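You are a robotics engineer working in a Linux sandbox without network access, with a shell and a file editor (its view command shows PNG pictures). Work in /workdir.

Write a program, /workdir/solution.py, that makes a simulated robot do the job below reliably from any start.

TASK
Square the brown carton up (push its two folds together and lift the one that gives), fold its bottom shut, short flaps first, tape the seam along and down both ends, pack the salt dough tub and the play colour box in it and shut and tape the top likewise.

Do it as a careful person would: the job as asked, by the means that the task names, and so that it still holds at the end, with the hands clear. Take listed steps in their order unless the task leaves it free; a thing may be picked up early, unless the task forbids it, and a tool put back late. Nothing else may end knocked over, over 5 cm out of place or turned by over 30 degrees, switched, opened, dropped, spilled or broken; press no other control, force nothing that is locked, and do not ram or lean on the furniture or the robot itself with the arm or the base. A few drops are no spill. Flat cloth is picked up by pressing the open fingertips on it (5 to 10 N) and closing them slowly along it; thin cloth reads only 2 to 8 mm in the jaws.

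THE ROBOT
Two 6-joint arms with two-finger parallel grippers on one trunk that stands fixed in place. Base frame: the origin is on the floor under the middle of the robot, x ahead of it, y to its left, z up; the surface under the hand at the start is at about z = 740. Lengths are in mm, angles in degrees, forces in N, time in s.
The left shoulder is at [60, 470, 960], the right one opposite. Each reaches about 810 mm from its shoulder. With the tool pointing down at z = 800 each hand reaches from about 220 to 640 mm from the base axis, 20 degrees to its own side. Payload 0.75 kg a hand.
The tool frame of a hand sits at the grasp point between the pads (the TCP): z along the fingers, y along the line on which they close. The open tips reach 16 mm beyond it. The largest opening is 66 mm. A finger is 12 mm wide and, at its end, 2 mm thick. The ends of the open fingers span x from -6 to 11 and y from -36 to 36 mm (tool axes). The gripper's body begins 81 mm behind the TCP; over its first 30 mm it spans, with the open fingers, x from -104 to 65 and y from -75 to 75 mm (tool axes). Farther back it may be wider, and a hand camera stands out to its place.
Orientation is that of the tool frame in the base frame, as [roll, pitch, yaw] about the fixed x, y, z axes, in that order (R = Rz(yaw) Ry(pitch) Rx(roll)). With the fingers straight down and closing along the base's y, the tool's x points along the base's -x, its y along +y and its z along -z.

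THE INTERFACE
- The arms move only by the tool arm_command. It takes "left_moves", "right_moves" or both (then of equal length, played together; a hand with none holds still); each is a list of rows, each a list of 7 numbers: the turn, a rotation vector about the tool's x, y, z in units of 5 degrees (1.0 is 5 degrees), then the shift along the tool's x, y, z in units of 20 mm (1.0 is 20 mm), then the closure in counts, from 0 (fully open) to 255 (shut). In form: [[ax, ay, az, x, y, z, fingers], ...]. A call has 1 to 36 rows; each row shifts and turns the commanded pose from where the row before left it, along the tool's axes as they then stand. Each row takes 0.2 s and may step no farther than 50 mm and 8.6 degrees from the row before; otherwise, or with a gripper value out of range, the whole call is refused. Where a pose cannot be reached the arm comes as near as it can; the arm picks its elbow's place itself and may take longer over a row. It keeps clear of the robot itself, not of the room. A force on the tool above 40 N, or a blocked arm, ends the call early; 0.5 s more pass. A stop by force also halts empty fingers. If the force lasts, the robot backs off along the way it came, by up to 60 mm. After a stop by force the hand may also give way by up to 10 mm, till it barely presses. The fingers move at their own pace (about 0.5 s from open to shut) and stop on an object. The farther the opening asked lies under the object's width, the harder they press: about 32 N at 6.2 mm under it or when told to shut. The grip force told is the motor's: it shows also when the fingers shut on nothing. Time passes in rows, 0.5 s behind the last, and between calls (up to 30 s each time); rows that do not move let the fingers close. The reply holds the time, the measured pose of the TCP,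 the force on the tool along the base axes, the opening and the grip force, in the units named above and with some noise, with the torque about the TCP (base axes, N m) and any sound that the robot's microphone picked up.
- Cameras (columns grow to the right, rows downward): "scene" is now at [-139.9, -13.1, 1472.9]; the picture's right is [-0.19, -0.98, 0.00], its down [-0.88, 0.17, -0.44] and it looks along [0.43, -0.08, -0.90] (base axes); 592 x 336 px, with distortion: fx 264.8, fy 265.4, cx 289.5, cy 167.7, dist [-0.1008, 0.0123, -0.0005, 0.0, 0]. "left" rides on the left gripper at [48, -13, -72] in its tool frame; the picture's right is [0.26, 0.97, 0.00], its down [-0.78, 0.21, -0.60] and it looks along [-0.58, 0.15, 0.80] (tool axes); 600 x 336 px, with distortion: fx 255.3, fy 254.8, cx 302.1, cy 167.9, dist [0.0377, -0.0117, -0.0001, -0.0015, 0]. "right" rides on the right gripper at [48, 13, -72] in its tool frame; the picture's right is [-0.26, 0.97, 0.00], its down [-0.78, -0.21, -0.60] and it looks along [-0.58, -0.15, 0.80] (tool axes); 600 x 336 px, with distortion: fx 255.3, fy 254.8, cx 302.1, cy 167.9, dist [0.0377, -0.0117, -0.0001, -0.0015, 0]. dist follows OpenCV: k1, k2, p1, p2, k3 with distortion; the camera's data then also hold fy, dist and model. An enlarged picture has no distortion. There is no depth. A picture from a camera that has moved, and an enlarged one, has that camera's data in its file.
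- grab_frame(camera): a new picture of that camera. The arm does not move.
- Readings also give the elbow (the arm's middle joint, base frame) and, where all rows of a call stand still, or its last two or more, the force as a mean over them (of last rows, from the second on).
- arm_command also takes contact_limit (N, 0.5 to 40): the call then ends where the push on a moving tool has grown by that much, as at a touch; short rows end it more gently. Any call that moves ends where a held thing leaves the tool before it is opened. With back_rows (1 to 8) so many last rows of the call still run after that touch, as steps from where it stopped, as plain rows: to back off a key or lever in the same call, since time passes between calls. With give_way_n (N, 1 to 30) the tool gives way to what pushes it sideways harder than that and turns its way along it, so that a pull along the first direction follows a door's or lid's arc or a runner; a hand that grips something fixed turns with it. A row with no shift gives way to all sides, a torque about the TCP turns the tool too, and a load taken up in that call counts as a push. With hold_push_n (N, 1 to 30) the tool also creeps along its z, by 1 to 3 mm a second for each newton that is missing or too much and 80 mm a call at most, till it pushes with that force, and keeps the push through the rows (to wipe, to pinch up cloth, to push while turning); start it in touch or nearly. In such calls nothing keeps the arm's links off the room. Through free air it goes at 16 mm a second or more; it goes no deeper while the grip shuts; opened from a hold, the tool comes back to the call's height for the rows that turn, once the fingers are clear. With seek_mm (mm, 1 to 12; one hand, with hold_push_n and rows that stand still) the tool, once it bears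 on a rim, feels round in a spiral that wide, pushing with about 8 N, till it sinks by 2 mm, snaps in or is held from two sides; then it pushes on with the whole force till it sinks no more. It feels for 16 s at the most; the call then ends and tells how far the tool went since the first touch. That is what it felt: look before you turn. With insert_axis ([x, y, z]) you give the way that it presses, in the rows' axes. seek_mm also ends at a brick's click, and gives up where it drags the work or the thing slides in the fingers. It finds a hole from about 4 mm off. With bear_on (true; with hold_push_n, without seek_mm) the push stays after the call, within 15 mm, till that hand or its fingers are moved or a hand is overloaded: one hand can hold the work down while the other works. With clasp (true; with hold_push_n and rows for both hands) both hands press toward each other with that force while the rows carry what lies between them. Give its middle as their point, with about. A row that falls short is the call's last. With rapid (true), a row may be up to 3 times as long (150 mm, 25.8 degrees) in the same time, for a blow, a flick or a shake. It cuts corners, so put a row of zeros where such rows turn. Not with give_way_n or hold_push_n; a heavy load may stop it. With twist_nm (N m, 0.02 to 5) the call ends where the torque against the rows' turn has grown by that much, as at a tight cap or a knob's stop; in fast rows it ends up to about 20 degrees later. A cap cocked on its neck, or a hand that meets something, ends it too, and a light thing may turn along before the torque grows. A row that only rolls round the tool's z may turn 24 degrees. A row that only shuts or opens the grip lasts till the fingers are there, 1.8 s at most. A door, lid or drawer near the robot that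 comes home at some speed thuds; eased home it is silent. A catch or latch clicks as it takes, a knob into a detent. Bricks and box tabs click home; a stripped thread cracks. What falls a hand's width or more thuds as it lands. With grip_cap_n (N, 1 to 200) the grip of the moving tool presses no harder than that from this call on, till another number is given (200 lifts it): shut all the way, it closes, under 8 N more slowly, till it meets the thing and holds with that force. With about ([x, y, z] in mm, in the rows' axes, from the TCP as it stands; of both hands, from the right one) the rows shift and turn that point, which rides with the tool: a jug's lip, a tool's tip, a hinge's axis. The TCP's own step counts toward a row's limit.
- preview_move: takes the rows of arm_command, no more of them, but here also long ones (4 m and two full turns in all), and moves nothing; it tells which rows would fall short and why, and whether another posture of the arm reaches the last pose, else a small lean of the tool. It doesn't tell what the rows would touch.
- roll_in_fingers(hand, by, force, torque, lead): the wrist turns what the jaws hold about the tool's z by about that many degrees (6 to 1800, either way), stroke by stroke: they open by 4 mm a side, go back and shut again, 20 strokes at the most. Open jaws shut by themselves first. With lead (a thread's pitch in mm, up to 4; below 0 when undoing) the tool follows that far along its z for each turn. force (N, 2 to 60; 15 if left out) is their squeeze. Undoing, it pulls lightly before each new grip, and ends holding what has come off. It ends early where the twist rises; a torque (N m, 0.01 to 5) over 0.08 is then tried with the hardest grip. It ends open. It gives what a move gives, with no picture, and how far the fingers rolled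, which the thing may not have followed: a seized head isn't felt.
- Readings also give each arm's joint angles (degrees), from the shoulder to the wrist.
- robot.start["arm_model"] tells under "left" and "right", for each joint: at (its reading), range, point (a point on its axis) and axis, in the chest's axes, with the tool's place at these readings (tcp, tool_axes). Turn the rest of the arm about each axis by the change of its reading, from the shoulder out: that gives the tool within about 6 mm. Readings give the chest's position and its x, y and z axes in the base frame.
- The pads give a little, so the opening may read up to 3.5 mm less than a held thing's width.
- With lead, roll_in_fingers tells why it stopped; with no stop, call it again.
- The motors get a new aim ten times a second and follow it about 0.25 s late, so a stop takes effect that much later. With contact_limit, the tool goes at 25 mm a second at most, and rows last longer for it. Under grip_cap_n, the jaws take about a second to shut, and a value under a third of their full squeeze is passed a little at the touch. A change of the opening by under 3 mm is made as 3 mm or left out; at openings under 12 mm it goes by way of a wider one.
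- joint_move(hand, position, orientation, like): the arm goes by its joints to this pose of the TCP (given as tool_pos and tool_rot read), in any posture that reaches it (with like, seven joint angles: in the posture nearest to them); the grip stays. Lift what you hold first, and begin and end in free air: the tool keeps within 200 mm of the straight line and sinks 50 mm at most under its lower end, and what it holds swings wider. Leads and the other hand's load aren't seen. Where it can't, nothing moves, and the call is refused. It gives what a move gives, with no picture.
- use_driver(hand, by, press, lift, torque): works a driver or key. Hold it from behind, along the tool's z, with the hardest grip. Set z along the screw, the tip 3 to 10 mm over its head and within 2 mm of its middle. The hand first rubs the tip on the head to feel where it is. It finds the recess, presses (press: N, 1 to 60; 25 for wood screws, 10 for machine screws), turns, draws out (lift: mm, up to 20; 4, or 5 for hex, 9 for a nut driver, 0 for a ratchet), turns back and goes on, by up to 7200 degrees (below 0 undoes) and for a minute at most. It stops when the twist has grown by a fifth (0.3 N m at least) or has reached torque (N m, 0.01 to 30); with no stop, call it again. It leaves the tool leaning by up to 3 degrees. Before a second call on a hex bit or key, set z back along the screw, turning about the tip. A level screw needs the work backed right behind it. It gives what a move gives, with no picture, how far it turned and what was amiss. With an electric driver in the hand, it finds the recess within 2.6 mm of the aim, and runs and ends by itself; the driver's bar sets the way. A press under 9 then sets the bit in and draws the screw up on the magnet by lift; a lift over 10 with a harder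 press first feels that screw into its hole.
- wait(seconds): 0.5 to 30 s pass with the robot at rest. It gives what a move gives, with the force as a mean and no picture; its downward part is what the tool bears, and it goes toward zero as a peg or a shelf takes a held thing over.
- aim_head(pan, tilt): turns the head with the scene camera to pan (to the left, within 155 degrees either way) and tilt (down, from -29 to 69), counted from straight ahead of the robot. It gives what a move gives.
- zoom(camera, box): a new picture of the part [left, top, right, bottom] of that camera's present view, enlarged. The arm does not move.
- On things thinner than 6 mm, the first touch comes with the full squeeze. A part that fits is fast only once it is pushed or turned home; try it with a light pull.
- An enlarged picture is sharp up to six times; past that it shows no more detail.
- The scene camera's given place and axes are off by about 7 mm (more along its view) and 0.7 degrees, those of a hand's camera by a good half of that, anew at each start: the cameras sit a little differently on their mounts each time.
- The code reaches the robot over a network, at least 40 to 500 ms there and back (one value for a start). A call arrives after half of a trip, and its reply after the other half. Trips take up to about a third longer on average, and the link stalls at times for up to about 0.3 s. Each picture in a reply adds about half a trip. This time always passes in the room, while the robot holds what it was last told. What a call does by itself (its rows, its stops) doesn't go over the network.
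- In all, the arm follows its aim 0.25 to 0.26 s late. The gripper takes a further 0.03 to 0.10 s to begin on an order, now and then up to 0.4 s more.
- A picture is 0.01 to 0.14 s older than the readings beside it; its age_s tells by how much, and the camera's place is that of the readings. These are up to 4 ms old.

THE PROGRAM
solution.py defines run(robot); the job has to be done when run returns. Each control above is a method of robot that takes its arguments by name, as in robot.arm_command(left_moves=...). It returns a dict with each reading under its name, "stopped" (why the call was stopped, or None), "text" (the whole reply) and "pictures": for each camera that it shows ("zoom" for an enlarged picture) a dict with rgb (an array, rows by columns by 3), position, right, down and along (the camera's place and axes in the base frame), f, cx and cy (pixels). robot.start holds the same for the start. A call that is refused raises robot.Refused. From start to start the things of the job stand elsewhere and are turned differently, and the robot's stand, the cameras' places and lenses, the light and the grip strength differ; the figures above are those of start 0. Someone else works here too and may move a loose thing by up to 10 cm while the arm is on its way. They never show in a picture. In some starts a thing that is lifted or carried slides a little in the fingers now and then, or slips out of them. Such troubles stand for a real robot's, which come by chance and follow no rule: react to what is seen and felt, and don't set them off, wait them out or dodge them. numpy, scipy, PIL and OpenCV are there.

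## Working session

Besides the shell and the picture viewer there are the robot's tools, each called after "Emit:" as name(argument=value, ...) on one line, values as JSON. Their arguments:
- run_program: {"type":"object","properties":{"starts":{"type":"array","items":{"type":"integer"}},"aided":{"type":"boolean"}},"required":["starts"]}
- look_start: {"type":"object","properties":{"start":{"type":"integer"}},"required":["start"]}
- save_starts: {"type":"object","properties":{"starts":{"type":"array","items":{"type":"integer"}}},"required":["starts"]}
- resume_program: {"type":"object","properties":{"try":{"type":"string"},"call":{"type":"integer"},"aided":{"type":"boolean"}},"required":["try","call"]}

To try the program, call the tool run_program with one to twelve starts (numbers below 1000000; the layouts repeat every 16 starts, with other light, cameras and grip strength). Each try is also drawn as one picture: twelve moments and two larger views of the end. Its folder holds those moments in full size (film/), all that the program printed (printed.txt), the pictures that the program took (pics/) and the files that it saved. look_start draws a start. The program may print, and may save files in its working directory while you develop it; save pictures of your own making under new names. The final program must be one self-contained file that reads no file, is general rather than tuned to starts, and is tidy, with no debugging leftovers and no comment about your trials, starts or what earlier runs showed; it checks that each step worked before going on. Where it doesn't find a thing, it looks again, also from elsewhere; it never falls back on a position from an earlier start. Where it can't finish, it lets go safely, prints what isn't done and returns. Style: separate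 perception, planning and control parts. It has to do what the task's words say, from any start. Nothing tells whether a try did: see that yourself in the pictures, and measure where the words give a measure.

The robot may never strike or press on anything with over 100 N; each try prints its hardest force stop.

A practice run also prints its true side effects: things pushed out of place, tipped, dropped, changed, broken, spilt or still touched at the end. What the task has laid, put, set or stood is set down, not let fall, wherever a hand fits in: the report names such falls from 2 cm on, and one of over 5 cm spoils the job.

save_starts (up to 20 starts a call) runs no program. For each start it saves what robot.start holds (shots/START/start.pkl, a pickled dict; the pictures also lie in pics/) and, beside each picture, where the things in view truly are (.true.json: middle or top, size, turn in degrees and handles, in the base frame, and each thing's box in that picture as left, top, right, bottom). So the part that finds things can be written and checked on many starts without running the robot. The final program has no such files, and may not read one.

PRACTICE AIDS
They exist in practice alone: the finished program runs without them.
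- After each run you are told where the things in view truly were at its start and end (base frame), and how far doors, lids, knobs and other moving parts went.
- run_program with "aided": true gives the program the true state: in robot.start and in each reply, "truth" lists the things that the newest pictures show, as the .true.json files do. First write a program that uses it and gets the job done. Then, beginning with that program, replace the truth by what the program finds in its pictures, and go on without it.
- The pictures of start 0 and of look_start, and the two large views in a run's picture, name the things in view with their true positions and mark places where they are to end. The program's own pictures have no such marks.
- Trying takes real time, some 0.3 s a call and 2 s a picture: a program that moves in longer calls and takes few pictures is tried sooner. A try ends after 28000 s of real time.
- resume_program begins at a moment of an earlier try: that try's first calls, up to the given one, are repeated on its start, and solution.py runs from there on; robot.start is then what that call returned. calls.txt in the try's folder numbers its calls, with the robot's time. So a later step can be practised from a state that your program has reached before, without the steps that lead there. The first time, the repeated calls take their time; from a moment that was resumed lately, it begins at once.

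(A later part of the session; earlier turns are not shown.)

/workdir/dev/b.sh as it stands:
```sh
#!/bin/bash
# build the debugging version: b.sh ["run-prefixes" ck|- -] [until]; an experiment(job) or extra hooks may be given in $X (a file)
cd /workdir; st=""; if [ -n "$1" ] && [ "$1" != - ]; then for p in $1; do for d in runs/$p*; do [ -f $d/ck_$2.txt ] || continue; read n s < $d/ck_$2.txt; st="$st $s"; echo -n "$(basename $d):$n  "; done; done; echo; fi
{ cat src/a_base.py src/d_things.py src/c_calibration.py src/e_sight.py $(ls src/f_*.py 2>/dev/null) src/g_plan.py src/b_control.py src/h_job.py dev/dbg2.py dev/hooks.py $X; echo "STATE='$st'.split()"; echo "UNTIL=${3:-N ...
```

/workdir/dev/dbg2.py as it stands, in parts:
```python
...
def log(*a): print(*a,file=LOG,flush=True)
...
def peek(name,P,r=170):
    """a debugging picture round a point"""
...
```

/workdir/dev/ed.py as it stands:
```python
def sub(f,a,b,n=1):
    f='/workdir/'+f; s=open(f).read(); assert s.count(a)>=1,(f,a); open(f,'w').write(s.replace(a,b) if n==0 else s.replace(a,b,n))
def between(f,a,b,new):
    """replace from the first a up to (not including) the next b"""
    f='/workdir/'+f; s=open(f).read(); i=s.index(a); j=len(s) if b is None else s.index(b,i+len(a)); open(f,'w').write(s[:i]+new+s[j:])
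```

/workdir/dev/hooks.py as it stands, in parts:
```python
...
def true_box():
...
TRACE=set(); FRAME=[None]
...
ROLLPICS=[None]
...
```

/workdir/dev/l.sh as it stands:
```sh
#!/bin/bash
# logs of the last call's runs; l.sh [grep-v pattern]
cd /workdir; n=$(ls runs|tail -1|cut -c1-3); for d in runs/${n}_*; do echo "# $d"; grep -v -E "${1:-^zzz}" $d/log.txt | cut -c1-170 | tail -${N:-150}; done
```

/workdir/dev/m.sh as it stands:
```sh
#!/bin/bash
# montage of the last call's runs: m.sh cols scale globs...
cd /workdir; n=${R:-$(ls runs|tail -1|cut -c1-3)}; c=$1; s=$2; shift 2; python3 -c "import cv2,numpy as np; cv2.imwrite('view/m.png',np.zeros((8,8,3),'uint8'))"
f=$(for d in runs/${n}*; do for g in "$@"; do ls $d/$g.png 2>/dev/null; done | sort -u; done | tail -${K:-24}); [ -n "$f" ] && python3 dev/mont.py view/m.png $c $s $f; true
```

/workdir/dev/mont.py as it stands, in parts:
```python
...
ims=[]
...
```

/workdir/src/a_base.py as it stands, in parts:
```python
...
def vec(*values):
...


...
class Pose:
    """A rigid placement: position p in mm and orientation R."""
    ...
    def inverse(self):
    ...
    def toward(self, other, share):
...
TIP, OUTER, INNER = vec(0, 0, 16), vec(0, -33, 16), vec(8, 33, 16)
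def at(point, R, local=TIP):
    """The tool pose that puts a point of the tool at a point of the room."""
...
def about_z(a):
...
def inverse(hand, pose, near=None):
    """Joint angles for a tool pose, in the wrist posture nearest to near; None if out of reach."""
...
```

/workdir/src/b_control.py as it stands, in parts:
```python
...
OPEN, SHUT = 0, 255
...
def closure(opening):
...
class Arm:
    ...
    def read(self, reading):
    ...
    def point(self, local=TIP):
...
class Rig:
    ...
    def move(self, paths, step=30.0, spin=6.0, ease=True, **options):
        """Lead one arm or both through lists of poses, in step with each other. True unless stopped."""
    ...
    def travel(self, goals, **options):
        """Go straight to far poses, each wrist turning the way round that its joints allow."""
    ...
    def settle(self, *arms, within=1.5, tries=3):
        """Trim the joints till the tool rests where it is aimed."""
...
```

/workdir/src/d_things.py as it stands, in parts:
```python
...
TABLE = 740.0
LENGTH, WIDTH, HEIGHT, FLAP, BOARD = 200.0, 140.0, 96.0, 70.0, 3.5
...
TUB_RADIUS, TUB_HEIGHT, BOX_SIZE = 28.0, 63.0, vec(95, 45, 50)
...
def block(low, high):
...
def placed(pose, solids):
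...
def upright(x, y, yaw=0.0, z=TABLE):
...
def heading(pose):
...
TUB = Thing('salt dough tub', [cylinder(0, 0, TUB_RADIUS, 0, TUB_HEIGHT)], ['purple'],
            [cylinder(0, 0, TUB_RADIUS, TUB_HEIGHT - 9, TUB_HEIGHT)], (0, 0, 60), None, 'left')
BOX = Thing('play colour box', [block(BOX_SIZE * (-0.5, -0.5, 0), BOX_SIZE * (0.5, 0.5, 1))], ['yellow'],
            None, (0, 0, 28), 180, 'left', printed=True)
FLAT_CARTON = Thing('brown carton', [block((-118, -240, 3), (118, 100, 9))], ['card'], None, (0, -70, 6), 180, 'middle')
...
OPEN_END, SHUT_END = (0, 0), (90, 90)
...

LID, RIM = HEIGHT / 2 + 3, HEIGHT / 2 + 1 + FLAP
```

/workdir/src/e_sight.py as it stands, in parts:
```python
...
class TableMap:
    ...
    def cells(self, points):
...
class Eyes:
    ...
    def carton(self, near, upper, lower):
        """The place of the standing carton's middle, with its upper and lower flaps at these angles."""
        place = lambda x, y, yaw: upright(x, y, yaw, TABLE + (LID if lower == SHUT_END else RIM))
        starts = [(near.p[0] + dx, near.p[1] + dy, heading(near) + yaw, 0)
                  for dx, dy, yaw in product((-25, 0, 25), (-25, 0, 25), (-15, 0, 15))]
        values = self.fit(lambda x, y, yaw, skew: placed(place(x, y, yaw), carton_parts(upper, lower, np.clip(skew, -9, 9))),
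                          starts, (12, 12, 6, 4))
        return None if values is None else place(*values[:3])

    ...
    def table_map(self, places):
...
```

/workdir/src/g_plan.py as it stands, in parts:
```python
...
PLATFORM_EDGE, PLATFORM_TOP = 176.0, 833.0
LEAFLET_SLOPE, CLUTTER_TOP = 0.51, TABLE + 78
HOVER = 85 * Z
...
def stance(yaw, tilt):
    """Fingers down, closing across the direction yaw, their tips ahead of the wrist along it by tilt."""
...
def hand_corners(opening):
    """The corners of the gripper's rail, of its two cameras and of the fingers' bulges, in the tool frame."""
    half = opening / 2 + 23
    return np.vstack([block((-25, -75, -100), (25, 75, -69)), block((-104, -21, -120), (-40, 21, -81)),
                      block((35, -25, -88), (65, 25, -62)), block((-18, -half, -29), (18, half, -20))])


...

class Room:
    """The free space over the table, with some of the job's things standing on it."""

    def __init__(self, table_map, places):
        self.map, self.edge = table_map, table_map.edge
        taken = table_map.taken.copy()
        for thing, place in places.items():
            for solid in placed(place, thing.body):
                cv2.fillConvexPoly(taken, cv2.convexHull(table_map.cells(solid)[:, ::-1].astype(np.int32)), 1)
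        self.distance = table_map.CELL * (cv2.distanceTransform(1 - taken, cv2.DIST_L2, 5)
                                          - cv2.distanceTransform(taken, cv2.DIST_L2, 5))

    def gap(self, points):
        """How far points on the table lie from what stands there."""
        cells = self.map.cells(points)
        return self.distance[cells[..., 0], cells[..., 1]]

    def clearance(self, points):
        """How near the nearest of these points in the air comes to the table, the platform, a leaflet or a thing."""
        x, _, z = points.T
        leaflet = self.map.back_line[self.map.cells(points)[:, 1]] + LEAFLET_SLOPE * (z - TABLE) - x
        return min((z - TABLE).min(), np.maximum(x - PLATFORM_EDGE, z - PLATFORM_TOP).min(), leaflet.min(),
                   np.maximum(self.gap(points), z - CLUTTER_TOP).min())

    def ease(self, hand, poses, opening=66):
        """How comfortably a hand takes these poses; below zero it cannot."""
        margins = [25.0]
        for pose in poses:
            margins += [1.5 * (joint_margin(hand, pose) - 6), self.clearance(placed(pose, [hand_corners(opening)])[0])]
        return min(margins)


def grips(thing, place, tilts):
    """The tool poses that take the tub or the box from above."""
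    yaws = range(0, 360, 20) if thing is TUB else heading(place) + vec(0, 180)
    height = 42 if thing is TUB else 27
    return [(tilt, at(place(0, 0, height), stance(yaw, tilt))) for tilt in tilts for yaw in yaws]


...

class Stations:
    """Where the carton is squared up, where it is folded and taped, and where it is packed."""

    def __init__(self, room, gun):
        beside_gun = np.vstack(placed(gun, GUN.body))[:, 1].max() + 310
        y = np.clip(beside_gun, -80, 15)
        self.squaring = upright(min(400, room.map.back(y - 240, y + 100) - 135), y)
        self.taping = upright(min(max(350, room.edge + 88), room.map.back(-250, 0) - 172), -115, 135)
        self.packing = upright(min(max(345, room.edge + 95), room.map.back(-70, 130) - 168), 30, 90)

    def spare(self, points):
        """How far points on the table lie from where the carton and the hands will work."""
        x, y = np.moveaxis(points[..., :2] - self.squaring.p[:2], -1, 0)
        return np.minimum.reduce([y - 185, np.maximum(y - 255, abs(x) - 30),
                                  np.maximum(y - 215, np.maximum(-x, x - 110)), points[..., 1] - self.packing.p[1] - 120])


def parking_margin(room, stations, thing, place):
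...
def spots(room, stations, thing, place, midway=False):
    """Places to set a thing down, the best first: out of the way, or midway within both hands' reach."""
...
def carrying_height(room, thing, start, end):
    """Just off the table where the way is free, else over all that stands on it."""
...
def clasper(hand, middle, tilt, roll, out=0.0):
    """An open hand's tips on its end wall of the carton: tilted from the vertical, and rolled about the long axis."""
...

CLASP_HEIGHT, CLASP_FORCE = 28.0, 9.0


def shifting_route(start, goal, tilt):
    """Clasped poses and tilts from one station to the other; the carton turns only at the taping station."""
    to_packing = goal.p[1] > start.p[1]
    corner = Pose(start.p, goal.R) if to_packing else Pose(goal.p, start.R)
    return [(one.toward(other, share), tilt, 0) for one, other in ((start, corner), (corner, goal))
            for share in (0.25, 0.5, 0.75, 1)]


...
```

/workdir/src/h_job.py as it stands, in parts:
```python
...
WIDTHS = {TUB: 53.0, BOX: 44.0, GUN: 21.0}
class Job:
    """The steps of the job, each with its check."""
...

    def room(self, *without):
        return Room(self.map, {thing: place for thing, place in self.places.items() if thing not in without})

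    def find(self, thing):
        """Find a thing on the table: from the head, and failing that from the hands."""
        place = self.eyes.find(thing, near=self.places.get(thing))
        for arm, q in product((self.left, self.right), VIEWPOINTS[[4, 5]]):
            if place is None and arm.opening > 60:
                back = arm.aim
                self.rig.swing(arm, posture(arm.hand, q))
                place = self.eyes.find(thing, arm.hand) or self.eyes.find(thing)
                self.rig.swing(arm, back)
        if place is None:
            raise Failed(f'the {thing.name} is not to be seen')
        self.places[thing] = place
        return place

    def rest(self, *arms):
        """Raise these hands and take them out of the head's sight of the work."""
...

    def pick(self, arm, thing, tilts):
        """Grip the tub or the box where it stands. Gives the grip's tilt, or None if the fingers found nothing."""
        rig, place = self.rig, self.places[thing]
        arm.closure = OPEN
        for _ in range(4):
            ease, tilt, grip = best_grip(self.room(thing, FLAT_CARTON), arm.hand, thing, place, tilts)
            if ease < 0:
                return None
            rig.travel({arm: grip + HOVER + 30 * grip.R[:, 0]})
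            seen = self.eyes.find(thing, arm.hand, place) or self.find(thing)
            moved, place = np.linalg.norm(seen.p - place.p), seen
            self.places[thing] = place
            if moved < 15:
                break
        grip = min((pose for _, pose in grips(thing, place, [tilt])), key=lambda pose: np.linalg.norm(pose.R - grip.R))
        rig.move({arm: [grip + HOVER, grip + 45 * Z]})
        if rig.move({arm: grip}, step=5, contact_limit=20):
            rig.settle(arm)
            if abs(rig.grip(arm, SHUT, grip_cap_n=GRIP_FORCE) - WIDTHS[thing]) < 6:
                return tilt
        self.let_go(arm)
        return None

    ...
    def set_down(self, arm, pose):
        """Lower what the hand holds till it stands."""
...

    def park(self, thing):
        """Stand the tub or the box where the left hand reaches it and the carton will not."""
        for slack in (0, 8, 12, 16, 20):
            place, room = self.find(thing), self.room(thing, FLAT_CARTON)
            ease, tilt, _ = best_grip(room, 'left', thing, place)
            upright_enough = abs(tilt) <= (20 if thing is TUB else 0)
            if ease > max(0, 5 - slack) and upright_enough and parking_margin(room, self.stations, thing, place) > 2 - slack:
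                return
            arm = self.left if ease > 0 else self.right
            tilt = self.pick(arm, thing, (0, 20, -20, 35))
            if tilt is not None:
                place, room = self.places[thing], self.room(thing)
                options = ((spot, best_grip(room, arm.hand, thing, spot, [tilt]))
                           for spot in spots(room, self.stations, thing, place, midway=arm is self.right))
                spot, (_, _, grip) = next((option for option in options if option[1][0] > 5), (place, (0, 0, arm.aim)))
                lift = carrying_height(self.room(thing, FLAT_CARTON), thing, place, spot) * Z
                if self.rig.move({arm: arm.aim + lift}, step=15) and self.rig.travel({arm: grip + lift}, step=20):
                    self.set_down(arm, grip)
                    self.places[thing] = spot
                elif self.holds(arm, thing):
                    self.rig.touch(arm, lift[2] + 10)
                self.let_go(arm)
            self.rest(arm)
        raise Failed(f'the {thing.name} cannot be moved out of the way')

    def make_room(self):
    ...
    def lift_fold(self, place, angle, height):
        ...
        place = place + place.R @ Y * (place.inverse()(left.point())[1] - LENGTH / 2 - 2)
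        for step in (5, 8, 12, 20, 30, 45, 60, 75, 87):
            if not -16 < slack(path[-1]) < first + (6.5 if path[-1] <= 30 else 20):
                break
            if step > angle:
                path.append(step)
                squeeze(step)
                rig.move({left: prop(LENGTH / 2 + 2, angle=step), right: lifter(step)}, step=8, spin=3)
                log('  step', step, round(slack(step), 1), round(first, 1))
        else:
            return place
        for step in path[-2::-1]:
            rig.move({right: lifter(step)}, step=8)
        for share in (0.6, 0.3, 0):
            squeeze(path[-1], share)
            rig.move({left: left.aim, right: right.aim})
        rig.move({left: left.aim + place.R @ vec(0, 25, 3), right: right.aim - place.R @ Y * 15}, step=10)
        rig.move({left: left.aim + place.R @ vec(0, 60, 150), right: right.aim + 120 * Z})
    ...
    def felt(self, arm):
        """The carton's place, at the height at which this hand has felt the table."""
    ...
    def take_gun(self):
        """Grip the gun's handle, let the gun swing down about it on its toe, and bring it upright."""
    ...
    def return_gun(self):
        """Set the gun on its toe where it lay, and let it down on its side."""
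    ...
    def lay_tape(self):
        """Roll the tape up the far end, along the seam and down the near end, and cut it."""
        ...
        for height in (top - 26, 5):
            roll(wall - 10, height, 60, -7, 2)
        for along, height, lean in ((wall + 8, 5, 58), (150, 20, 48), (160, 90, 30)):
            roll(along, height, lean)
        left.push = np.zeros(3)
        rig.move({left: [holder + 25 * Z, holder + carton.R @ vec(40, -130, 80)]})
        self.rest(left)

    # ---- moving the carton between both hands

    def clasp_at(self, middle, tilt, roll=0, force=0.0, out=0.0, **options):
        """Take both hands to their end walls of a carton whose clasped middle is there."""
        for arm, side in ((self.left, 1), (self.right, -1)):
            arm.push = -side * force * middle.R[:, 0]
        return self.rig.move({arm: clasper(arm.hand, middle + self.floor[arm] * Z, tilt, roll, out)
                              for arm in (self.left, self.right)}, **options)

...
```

```bash
cd /workdir; cat > /tmp/e.py <<'E'
exec(open('/workdir/dev/ed.py').read())
P='src/g_plan.py'; J='src/h_job.py'
sub(P,"""    return np.vstack([block((-25, -75, -100), (25, 75, -69)), block((-104, -21, -120), (-40, 21, -81)),
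                      block((35, -25, -88), (65, 25, -62)), block((-18, -half, -29), (18, half, -20))])""",
"""    return np.vstack([block((-28, -76, -100), (25, 76, -69)), block((-110, -25, -132), (-62, 25, -97)),
                      block((38, -25, -90), (62, 25, -68)), block((-18, -half, -29), (18, half, -20))])""")
between(P,"class Room:","    def gap(",'''class Room:
    """The free space over the table, with some of the job's things, and perhaps the open carton, standing on it."""

    def __init__(self, table_map, places, carton=None):
        self.map, self.edge, self.carton = table_map, table_map.edge, carton
        solids = [solid for thing, place in places.items() for solid in placed(place, thing.body)]
        taken = table_map.taken.copy()
        for solid in solids + ([] if carton is None else placed(carton, [block(-HALF_SIZE, HALF_SIZE)])):
            cv2.fillConvexPoly(taken, cv2.convexHull(table_map.cells(solid)[:, ::-1].astype(np.int32)), 1)
        self.distance = table_map.CELL * (cv2.distanceTransform(1 - taken, cv2.DIST_L2, 5)
                                          - cv2.distanceTransform(taken, cv2.DIST_L2, 5))

''')
between(P,"        return min((z - TABLE).min()","    def ease(",'''        gaps = [z - TABLE, np.maximum(x - PLATFORM_EDGE, z - PLATFORM_TOP), leaflet, np.maximum(self.gap(points), z - CLUTTER_TOP)]
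        if self.carton is not None:
            beside = (abs((points - self.carton.p) @ self.carton.R) - HALF_SIZE)[:, :2].max(1)
            gaps.append(np.maximum(beside, z - TABLE - LID - RIM) - 8)
        return np.min(gaps)

''')
between(P,"def grips(","class Stations:",'''class Bite:
    """Where the fingertips take the tub or the box: how far ahead of its middle, how high, and at which tilts."""

    def __init__(self, ahead, height, tilts):
        self.ahead, self.height, self.tilts = ahead, height, tilts

    def grip(self, place, yaw, tilt):
        return at(place.p + about_z(yaw) @ vec(self.ahead, 0, self.height), stance(yaw, tilt))

    def at_tilt(self, tilt):
        return Bite(self.ahead, self.height, [tilt])


PARKING = {TUB: Bite(0, 42, (0, 20, -20, 35)), BOX: Bite(0, 27, (0, 20, -20, 35))}
PACKING = {TUB: Bite(0, 44, [20]), BOX: Bite(20, 34, [22])}


def grips(thing, place, bite):
    """The tool poses that take the tub or the box from above."""
    yaws = range(0, 360, 20) if thing is TUB else heading(place) + vec(0, 180)
    return [(tilt, bite.grip(place, yaw, tilt)) for tilt in bite.tilts for yaw in yaws]


def best_grip(room, hand, thing, place, bite):
    """The ease, tilt and tool pose of the best grip of this hand on a thing."""
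    def merit(grip):
        tilt, pose = grip
        ease = room.ease(hand, [pose, pose + HOVER])
        return ease - 0.2 * abs(tilt) - (0.03 * abs(inverse(hand, pose)[5]) if ease > 0 else 0)
    tilt, pose = max(grips(thing, place, bite), key=merit)
    return room.ease(hand, [pose, pose + HOVER]), tilt, pose


def stowing(carton, thing):
    """The left hand's pose that sets the tub or the box on the carton's floor; it leans the tub, to keep clear of the flaps."""
    along, across, yaw, lean = (58, -20, 18, 16) if thing is TUB else (-10, -12, 0, 0)
    place, bite = carton * upright(along, across, yaw, 2 * BOARD - LID), PACKING[thing]
    return bite.grip(place, heading(place) - 90, bite.tilts[0]).turned(place.R @ Y * -lean, place(-TUB_RADIUS, 0, 0))


''')
between(P,"def shifting_route(",None,'''def shifting_route(start, goal):
    """Clasped poses, tilts and rolls that bring the carton to the taping station, and turn it only there."""
    corners = [start, start + 10 * Z, Pose(goal.p, start.R) + 10 * Z, goal + 10 * Z, goal - 2 * Z]
    return [(one.toward(other, share), CLASP_TILT, 0) for one, other, count in zip(corners, corners[1:], (1, 4, 4, 2))
            for share in np.arange(1, count + 1) / count]


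def flipping_route(start, goal):
    """Clasped poses, tilts and rolls that lift the carton, turn it over about its long axis and set it down at a goal."""
    lifted, high = start + 20 * Z, Pose(((start.p[0] + goal.p[0]) / 2, -20, TABLE + 195), goal.R)
    turned, above = Pose(lifted.p + vec(0, 15, 40), goal.R), goal + 80 * Z
    shares = (0.25, 0.5, 0.75, 1)
    route = [(lifted.toward(turned, share), CLASP_TILT, 0) for share in (0, *shares)]
    route += [(turned.toward(high, share), np.interp(share, (0, 1), (CLASP_TILT, 90)), 0) for share in shares]
    route += [(high, 90, roll) for roll in range(30, 181, 30)]
    route += [(high.toward(above, share), np.interp(share, (0, 1), (90, CLASP_TILT + 4)), 180) for share in shares]
    return route + [(goal + rise * Z, CLASP_TILT + 4, 180) for rise in (45, 15, 5, -2)]
''')
sub(P,"CLASP_HEIGHT, CLASP_FORCE = 28.0, 9.0","CLASP_HEIGHT, CLASP_TILT, CLASP_FORCE = 28.0, 32.0, 9.0")
sub('src/d_things.py',"LID, RIM = HEIGHT / 2 + 3, HEIGHT / 2 + 1 + FLAP","LID, RIM = HEIGHT / 2 + 3, HEIGHT / 2 + 1 + FLAP\nHALF_SIZE = vec(LENGTH / 2 + BOARD, WIDTH / 2 + BOARD, LID)")

between(J,"    def room(self","    def find(",'''    def room(self, *without, carton=None):
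        places = {thing: place for thing, place in self.places.items() if thing not in without}
        return Room(self.map, places, carton or self.carton)

''')
between(J,"    def pick(self","        rig.move({arm: [grip + HOVER, grip + 45",'''    def pick(self, arm, thing, bite):
        """Grip the tub or the box where it stands. Gives the grip's tilt, or None if the fingers found nothing."""
        rig, place = self.rig, self.places[thing]
        arm.closure = OPEN
        for _ in range(4):
            ease, tilt, grip = best_grip(self.room(thing, FLAT_CARTON), arm.hand, thing, place, bite)
            if ease < 0:
                return None
            rig.travel({arm: grip + HOVER + 30 * grip.R[:, 0]})
            seen = self.eyes.find(thing, arm.hand, place) or self.find(thing)
            moved, place = np.linalg.norm(seen.p - place.p), seen
            self.places[thing] = place
            if moved < 15:
                break
        grip = min((pose for _, pose in grips(thing, place, bite.at_tilt(tilt))), key=lambda pose: np.linalg.norm(pose.R - grip.R))
''')
between(J,"    def park(self","                lift = carrying_height(",'''    def packing_ease(self, thing, place):
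        room = self.room(thing, FLAT_CARTON, carton=self.carton or self.stations.packing)
        return best_grip(room, 'left', thing, place, PACKING[thing])[0]

    def park(self, thing):
        """Stand the tub or the box where the left hand can take it for packing, and where it is not in the way till then."""
        for slack in (0, 8, 12, 16, 20):
            place, room, bite = self.find(thing), self.room(thing, FLAT_CARTON), PARKING[thing]
            out_of_the_way = self.carton is not None or parking_margin(room, self.stations, thing, place) > 2 - slack
            if out_of_the_way and self.packing_ease(thing, place) > (max(0, 5 - slack) if self.carton is None else 0):
                return
            arm = self.left if best_grip(room, 'left', thing, place, bite)[0] > 0 else self.right
            tilt = self.pick(arm, thing, bite)
            if tilt is not None:
                place, room = self.places[thing], self.room(thing)
                options = ((spot, best_grip(room, arm.hand, thing, spot, bite.at_tilt(tilt)))
                           for spot in spots(room, self.stations, thing, place, midway=arm is self.right)
                           if arm is self.right or self.packing_ease(thing, spot) > 10)
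                spot, (_, _, grip) = next((option for option in options if option[1][0] > 5), (place, (0, 0, arm.aim)))
''')
sub(J,"        self.rest(arm)\n        self.carton = self.eyes.carton(goal, OPEN_END, OPEN_END)","        self.rest(arm)\n        self.carton = self.eyes.carton(goal, OPEN_END, OPEN_END)\n        del self.places[FLAT_CARTON]")
sub(J,"                log('  step', step, round(slack(step), 1), round(first, 1))\n","")
between(J,"    # ---- moving the carton between both hands",None,'''    def tape(self):
        self.take_gun()
        self.lay_tape()
        self.return_gun()

    # ---- moving the carton between both hands

    def clasp_at(self, middle, tilt, roll=0, force=0.0, out=0.0, drift=None, **options):
        """Take both hands to their end walls of a carton whose clasped middle is there."""
        paths = {}
        for arm, side in ((self.left, 1), (self.right, -1)):
            arm.push = -side * force * middle.R[:, 0]
            paths[arm] = clasper(arm.hand, middle + self.floor[arm] * Z, tilt, roll, out) + (drift[arm] if drift else 0)
        return self.rig.move(paths, **options)

    def spread(self, middle):
        """How much farther apart than they are aimed the clasping hands stand."""
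        left, right = (arm.point() - arm.aim(TIP) for arm in (self.left, self.right))
        return (left - right) @ middle.R[:, 0]

    def clasp(self, middle):
        self.left.closure = self.right.closure = OPEN
        self.rig.travel({arm: clasper(arm.hand, middle + 130 * Z, CLASP_TILT, 0, 45) for arm in (self.left, self.right)})
        self.clasp_at(middle + 20 * Z, CLASP_TILT, out=22)
        self.clasp_at(middle, CLASP_TILT, out=7)
        self.rig.settle(self.left, self.right)
        for share in (0.2, 0.6, 1):
            self.clasp_at(middle, CLASP_TILT, force=share * CLASP_FORCE, step=3)
        return abs(self.spread(middle)) < 12

    def carry(self, route):
        """Take the clasped carton along a route, making up for how the arms trail, and let go of it."""
        drift = {self.left: np.zeros(3), self.right: np.zeros(3)}
        for middle, tilt, roll in route:
            self.clasp_at(middle, tilt, roll, CLASP_FORCE, drift=drift, step=10, spin=5, ease=False)
            errors = {arm: arm.point() - arm.aim(TIP) + drift[arm] for arm in drift}
            apart = middle.R[:, 0] * self.spread(middle) / 2
            for arm, side in ((self.left, 1), (self.right, -1)):
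                drift[arm] = drift[arm] - 0.6 * (errors[arm] - side * apart)
        self.clasp_at(middle, tilt, roll, CLASP_FORCE / 3, drift=drift)
        self.clasp_at(middle + 5 * Z, tilt, roll, out=18, drift=drift, step=5)
        self.clasp_at(middle + 130 * Z, tilt, roll, out=45)
        self.rest(self.left, self.right)

    def flip(self):
        """Turn the carton over between both hands, and stand it at the packing station."""
        self.carton = self.eyes.carton(self.carton, SHUT_END, OPEN_END)
        start, goal = self.carton - CLASP_HEIGHT * Z, self.stations.packing + LID * Z
        self.clasp(start)
        self.carry(flipping_route(start, goal + CLASP_HEIGHT * Z))
        self.carton = self.eyes.carton(goal, OPEN_END, SHUT_END)

    def shift(self):
        """Bring the packed carton back to the taping station."""
        self.carton = self.eyes.carton(self.carton, OPEN_END, SHUT_END)
        start, goal = self.carton + CLASP_HEIGHT * Z, self.stations.taping + LID * Z
        self.clasp(start)
        self.carry(shifting_route(start, goal + CLASP_HEIGHT * Z))
        self.carton = self.eyes.carton(goal, OPEN_END, SHUT_END)

    # ---- packing

    def pack(self, thing):
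        """Set the tub or the box on the carton's floor."""
        rig, arm = self.rig, self.left
        self.park(thing)
        self.pick(arm, thing, PACKING[thing])
        over_rim = (LID + RIM + 15) * Z
        rig.move({arm: [arm.aim + 15 * Z, arm.aim + over_rim]}, step=15)
        self.carton = self.eyes.carton(self.carton, OPEN_END, SHUT_END)
        pose = stowing(self.felt(arm), thing)
        rig.travel({arm: pose + over_rim}, step=20)
        rig.move({arm: pose + 75 * Z}, step=15)
        rig.settle(arm)
        self.set_down(arm, pose)
        rig.grip(arm, closure(min(66, WIDTHS[thing] + 13)), grip_cap_n=200)
        rig.move({arm: [arm.aim + 30 * Z, arm.aim + over_rim - 30 * Z]}, step=12)
        del self.places[thing]
        arm.closure = OPEN
        self.rest(arm)

    def steps(self):
        return [('look round', self.calibrate), ('find the things', self.survey), ('make room', self.make_room),
                ('slide the carton into reach', self.slide_carton), ('square the carton up', self.square_up),
                ('stand it on its head', self.stand_up), ('fold its bottom shut', self.fold_flaps),
                ('tape its bottom', self.tape), ('turn it over', self.flip),
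                ('pack the tub', lambda: self.pack(TUB)), ('pack the box', lambda: self.pack(BOX)),
                ('bring it back', self.shift), ('fold its top shut', self.fold_flaps), ('tape its top', self.tape)]
''')
E
python3 /tmp/e.py; cat > /tmp/x.py <<'E'
TRACE.update({'clasp_at','pack','set_down'})
ROLLPICS[0]=None
_pack0=Job.pack
def _pack1(self,thing):
    self.places.pop(FLAT_CARTON,None); FRAME[0]=self.carton
    _pack0(self,thing); peek('packed',self.carton.p+40*Z,150)
    B=true_box(); t=TRUTH.get(thing.name); log('   in carton',t and (B.inverse()(t['centre']),t['yaw'],t['tilt']))
Job.pack=_pack1
_tape0=Job.tape
def _tape1(self):
    _tape0(self); peek('taped',self.carton.p+20*Z,130); FRAME[0]=self.carton
Job.tape=_tape1
E
X=/tmp/x.py dev/b.sh 092 7 12
```

```text
092_start0:247  
```

Emit:
resume_program(try="092_start0", call=247, aided=true)

```text
start 0: the program ran to its end; ended at 567 s after 71 calls; force stops 0; side effects: none; picture: runs/100_start0/film.png
truly, at the start (base frame, mm): brown carton middle [472.0, -96.0, 742.0], turned -92.0 degrees; salt dough tub middle [300.0, 72.0, 771.0], turned 142.0 degrees; brown carton inside top [430.0, -95.0, 813.0], turned -92.0 degrees; play colour box middle [466.0, 128.0, 765.0], turned -179.0 degrees; brown carton back bottom flap middle [384.0, -233.0, 751.0], turned to 0.0 degrees (shut 90.0, open 0.0); brown carton front bottom flap middle [388.0, -93.0, 742.0], turned to 0.0 degrees (shut 90.0, open 0.0); brown carton left bottom flap middle [393.0, -63.0, 748.0], turned to 0.0 degrees (shut 90.0, open 0.0); brown carton back wall middle [468.0, -236.0, 751.0], turned to 178.0 degrees (shut 90.0, open 0.0); brown carton left wall middle [473.0, -66.0, 748.0], turned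 to 2.0 degrees (shut 90.0, open 0.0); noodle die middle [328.0, 350.0, 747.0], turned 90.0 degrees; pin cap middle [423.0, 350.0, 749.0], turned 90.0 degrees; brown carton back top flap middle [551.0, -238.0, 751.0], turned to 0.0 degrees (shut 90.0, open 0.0); brown carton left top flap middle [552.0, -68.0, 748.0], turned to 0.0 degrees (shut 90.0, open 0.0); brown carton front top flap middle [555.0, -98.0, 742.0], turned to 0.0 degrees (shut 90.0, open 0.0); press piston middle [528.0, 345.0, 777.0], turned 90.0 degrees; red tape gun middle [436.0, -430.0, 769.0], turned 5.0 degrees
truly, at the end (base frame, mm): brown carton middle [299.0, -166.0, 859.0], turned -44.0 degrees; salt dough tub middle [353.0, 254.0, 771.0], turned 163.0 degrees; brown carton inside top [349.0, -115.0, 901.0], turned -44.0 degrees; play colour box middle [467.0, 242.0, 765.0], turned 136.0 degrees; noodle die middle [328.0, 350.0, 747.0], turned 90.0 degrees; brown carton right bottom flap middle [400.0, -162.0, 903.0], turned to 90.5 degrees (shut 90.0, open 0.0); brown carton right wall middle [424.0, -188.0, 859.0], turned to 87.6 degrees (shut 90.0, open 0.0); pin cap middle [423.0, 350.0, 749.0], turned 90.0 degrees; red tape gun middle [439.0, -436.0, 769.0], turned -4.0 degrees; star die middle [338.0, 440.0, 747.0], turned 90.0 degrees; brown carton front bottom flap middle [324.0, -140.0, 907.0], turned to 90.3 degrees (shut 90.0, open 0.0); lever knob middle [433.0, 440.0, 757.0], turned 90.0 degrees; press piston middle [528.0, 345.0, 777.0], turned 90.0 degrees; press barrel middle [538.0, 435.0, 775.0], turned 90.0 degrees; brown carton right top flap middle [424.0, -188.0, 779.0], turned to -0.0 degrees (shut 90.0, open 0.0); brown carton back bottom flap middle [379.0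, -93.0, 907.0], turned to 90.4 degrees (shut 90.0, open 0.0)
truly, parts that move: brown carton back bottom flap turns from 90 (shut) to 0 (open) degrees: 0 at the start, 0 to 90.4 on the way, 90.4 at the end; brown carton front bottom flap turns from 90 (shut) to 0 (open) degrees: 0 at the start, 0 to 90.3 on the way, 90.3 at the end; brown carton left bottom flap turns from 90 (shut) to 0 (open) degrees: 0 at the start, 0 to 90.1 on the way, 90 at the end; brown carton back wall turns from 90 (shut) to 0 (open) degrees: 178 at the start, 92.3 to 178 on the way, 92.4 at the end; brown carton left wall turns from 90 (shut) to 0 (open) degrees: 2 at the start, 2 to 87.7 on the way, 87.6 at the end; brown carton back top flap turns from 90 (shut) to 0 (open) degrees: 0 at the start, 0 to 0 on the way, 0 at the end; brown carton left top flap turns from 90 (shut) to 0 (open) degrees: 0 at the start, 0 to 0 on the way, 0 at the end; brown carton front top flap turns from 90 (shut) to 0 (open) degrees: 0 at the start, 0 to 5.1 on the way, 1 at the end
```

```bash
cd /workdir; dev/l.sh 'heard: rip'; dev/m.sh 3 0.8 '*taped' '*carton' '*packed' '*crash'
```

```text
# runs/100_start0
   248 see gun S [ 429.5 -430.6    3.7]  err [-6.5 -0.6 -1.3]
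   held tip[-47. -18.   0.] beta 47 play -0 twist -0
   G true tip[-39. -23.   5.] beta 46 play 0 twist 1 op 21.7 q [  9.  -3.  94.  -0.  89. -40.]
   ! 300 roll:1592 heard: snap
   held tip[-50. -18.   0.] beta 55 play -0 twist -0
   G true tip[-41. -23.   5.] beta 53 play 1 twist -3 op 21.8 q [  8.  -3.  94.   1.  89. -41.]
   T taped ([299.0, -166.0, 859.0], -44.0, 90) bbf=90 btf=1 fbf=90 ftf=1 lbf=90 lw=88 rbf=90
== ck 8 call 316 t=566
   317 fit carton None ('true', array([ 348.8, -114.4,  859. ,  136. ]))
   T  ([299.0, -166.0, 859.0], -44.0, 90) bbf=90 btf=1 fbf=90 ftf=1 lbf=90 lw=88 rbf=90
CRASH TypeError("unsupported operand type(s) for -: 'NoneType' and 'float'") [('flip', 1687)]
   T crash ([299.0, -166.0, 859.0], -44.0, 90) bbf=90 btf=1 fbf=90 ftf=1 lbf=90 lw=88 rbf=90
```

View /workdir/view/m.png

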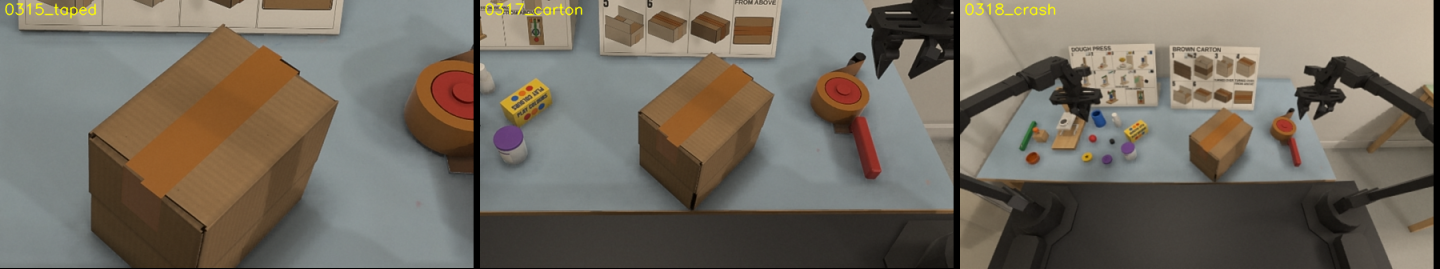

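```bash
cd /workdir; python3 - <<'E'
exec(open('/workdir/dev/ed.py').read())
sub('src/e_sight.py',"                          starts, (12, 12, 6, 4))","                          starts, (12, 12, 6, 4), ('card', 'roll'), ('yellow', 'purple'))")
E
X=/tmp/x.py dev/b.sh 100 8 12
```

```text
100_start0:316  
```

Emit:
resume_program(try="100_start0", call=316, aided=true)

```text
start 0: the program ran to its end; ended at 770 s after 113 calls; force stops 10, the hardest at 50 N; side effects: none; picture: runs/101_start0/film.png
truly, at the start (base frame, mm): brown carton middle [472.0, -96.0, 742.0], turned -92.0 degrees; salt dough tub middle [300.0, 72.0, 771.0], turned 142.0 degrees; brown carton inside top [430.0, -95.0, 813.0], turned -92.0 degrees; play colour box middle [466.0, 128.0, 765.0], turned -179.0 degrees; brown carton back bottom flap middle [384.0, -233.0, 751.0], turned to 0.0 degrees (shut 90.0, open 0.0); brown carton front bottom flap middle [388.0, -93.0, 742.0], turned to 0.0 degrees (shut 90.0, open 0.0); brown carton left bottom flap middle [393.0, -63.0, 748.0], turned to 0.0 degrees (shut 90.0, open 0.0); brown carton back wall middle [468.0, -236.0, 751.0], turned to 178.0 degrees (shut 90.0, open 0.0); brown carton left wall middle [473.0, -66.0, 748.0], turned to 2.0 degrees (shut 90.0, open 0.0); noodle die middle [328.0, 350.0, 747.0], turned 90.0 degrees; pin cap middle [423.0, 350.0, 749.0], turned 90.0 degrees; brown carton back top flap middle [551.0, -238.0, 751.0], turned to 0.0 degrees (shut 90.0, open 0.0); brown carton left top flap middle [552.0, -68.0, 748.0], turned to 0.0 degrees (shut 90.0, open 0.0); brown carton front top flap middle [555.0, -98.0, 742.0], turned to 0.0 degrees (shut 90.0, open 0.0); press piston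 middle [528.0, 345.0, 777.0], turned 90.0 degrees; red tape gun middle [436.0, -430.0, 769.0], turned 5.0 degrees
truly, at the end (base frame, mm): brown carton middle [175.0, -194.0, 853.0], turned -90.0 degrees; salt dough tub middle [213.0, -251.0, 936.0], turned -102.0 degrees; brown carton inside top [246.0, -194.0, 898.0], turned -90.0 degrees; play colour box middle [256.0, -207.0, 931.0], turned 173.0 degrees; brown carton right bottom flap middle [247.0, -263.0, 900.0], turned to 90.0 degrees (shut 90.0, open 0.0); brown carton right wall middle [247.0, -299.0, 856.0], turned to 87.6 degrees (shut 90.0, open 0.0); brown carton back bottom flap middle [281.0, -200.0, 905.0], turned to 90.0 degrees (shut 90.0, open 0.0); brown carton back wall middle [319.0, -200.0, 858.0], turned to 92.4 degrees (shut 90.0, open 0.0); noodle die middle [328.0, 350.0, 747.0], turned 90.0 degrees; brown carton front bottom flap middle [209.0, -194.0, 903.0], turned to 90.1 degrees (shut 90.0, open 0.0); red tape gun middle [439.0, -436.0, 769.0], turned -4.0 degrees; pin cap middle [423.0, 350.0, 749.0], turned 90.0 degrees; star die middle [338.0, 440.0, 747.0], turned 90.0 degrees; lever knob middle [433.0, 440.0, 757.0], turned 90.0 degrees; brown carton left bottom flap middle [244.0, -131.0, 900.0], turned to 89.8 degrees (shut 90.0, open 0.0); press piston middle [528.0, 345.0, 777.0], turned 90.0 degrees
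truly, parts that move: brown carton back bottom flap turns from 90 (shut) to 0 (open) degrees: 0 at the start, 0 to 90.4 on the way, 90 at the end; brown carton front bottom flap turns from 90 (shut) to 0 (open) degrees: 0 at the start, 0 to 90.3 on the way, 90.1 at the end; brown carton left bottom flap turns from 90 (shut) to 0 (open) degrees: 0 at the start, 0 to 90.1 on the way, 89.8 at the end; brown carton back wall turns from 90 (shut) to 0 (open) degrees: 178 at the start, 92.3 to 178 on the way, 92.4 at the end; brown carton left wall turns from 90 (shut) to 0 (open) degrees: 2 at the start, 2 to 87.7 on the way, 87.6 at the end; brown carton back top flap turns from 90 (shut) to 0 (open) degrees: 0 at the start, -8.5 to 0 on the way, -8.3 at the end; brown carton left top flap turns from 90 (shut) to 0 (open) degrees: 0 at the start, -2.5 to 2.5 on the way, -1.1 at the end; brown carton front top flap turns from 90 (shut) to 0 (open) degrees: 0 at the start, 0 to 20.6 on the way, 6 at the end
```

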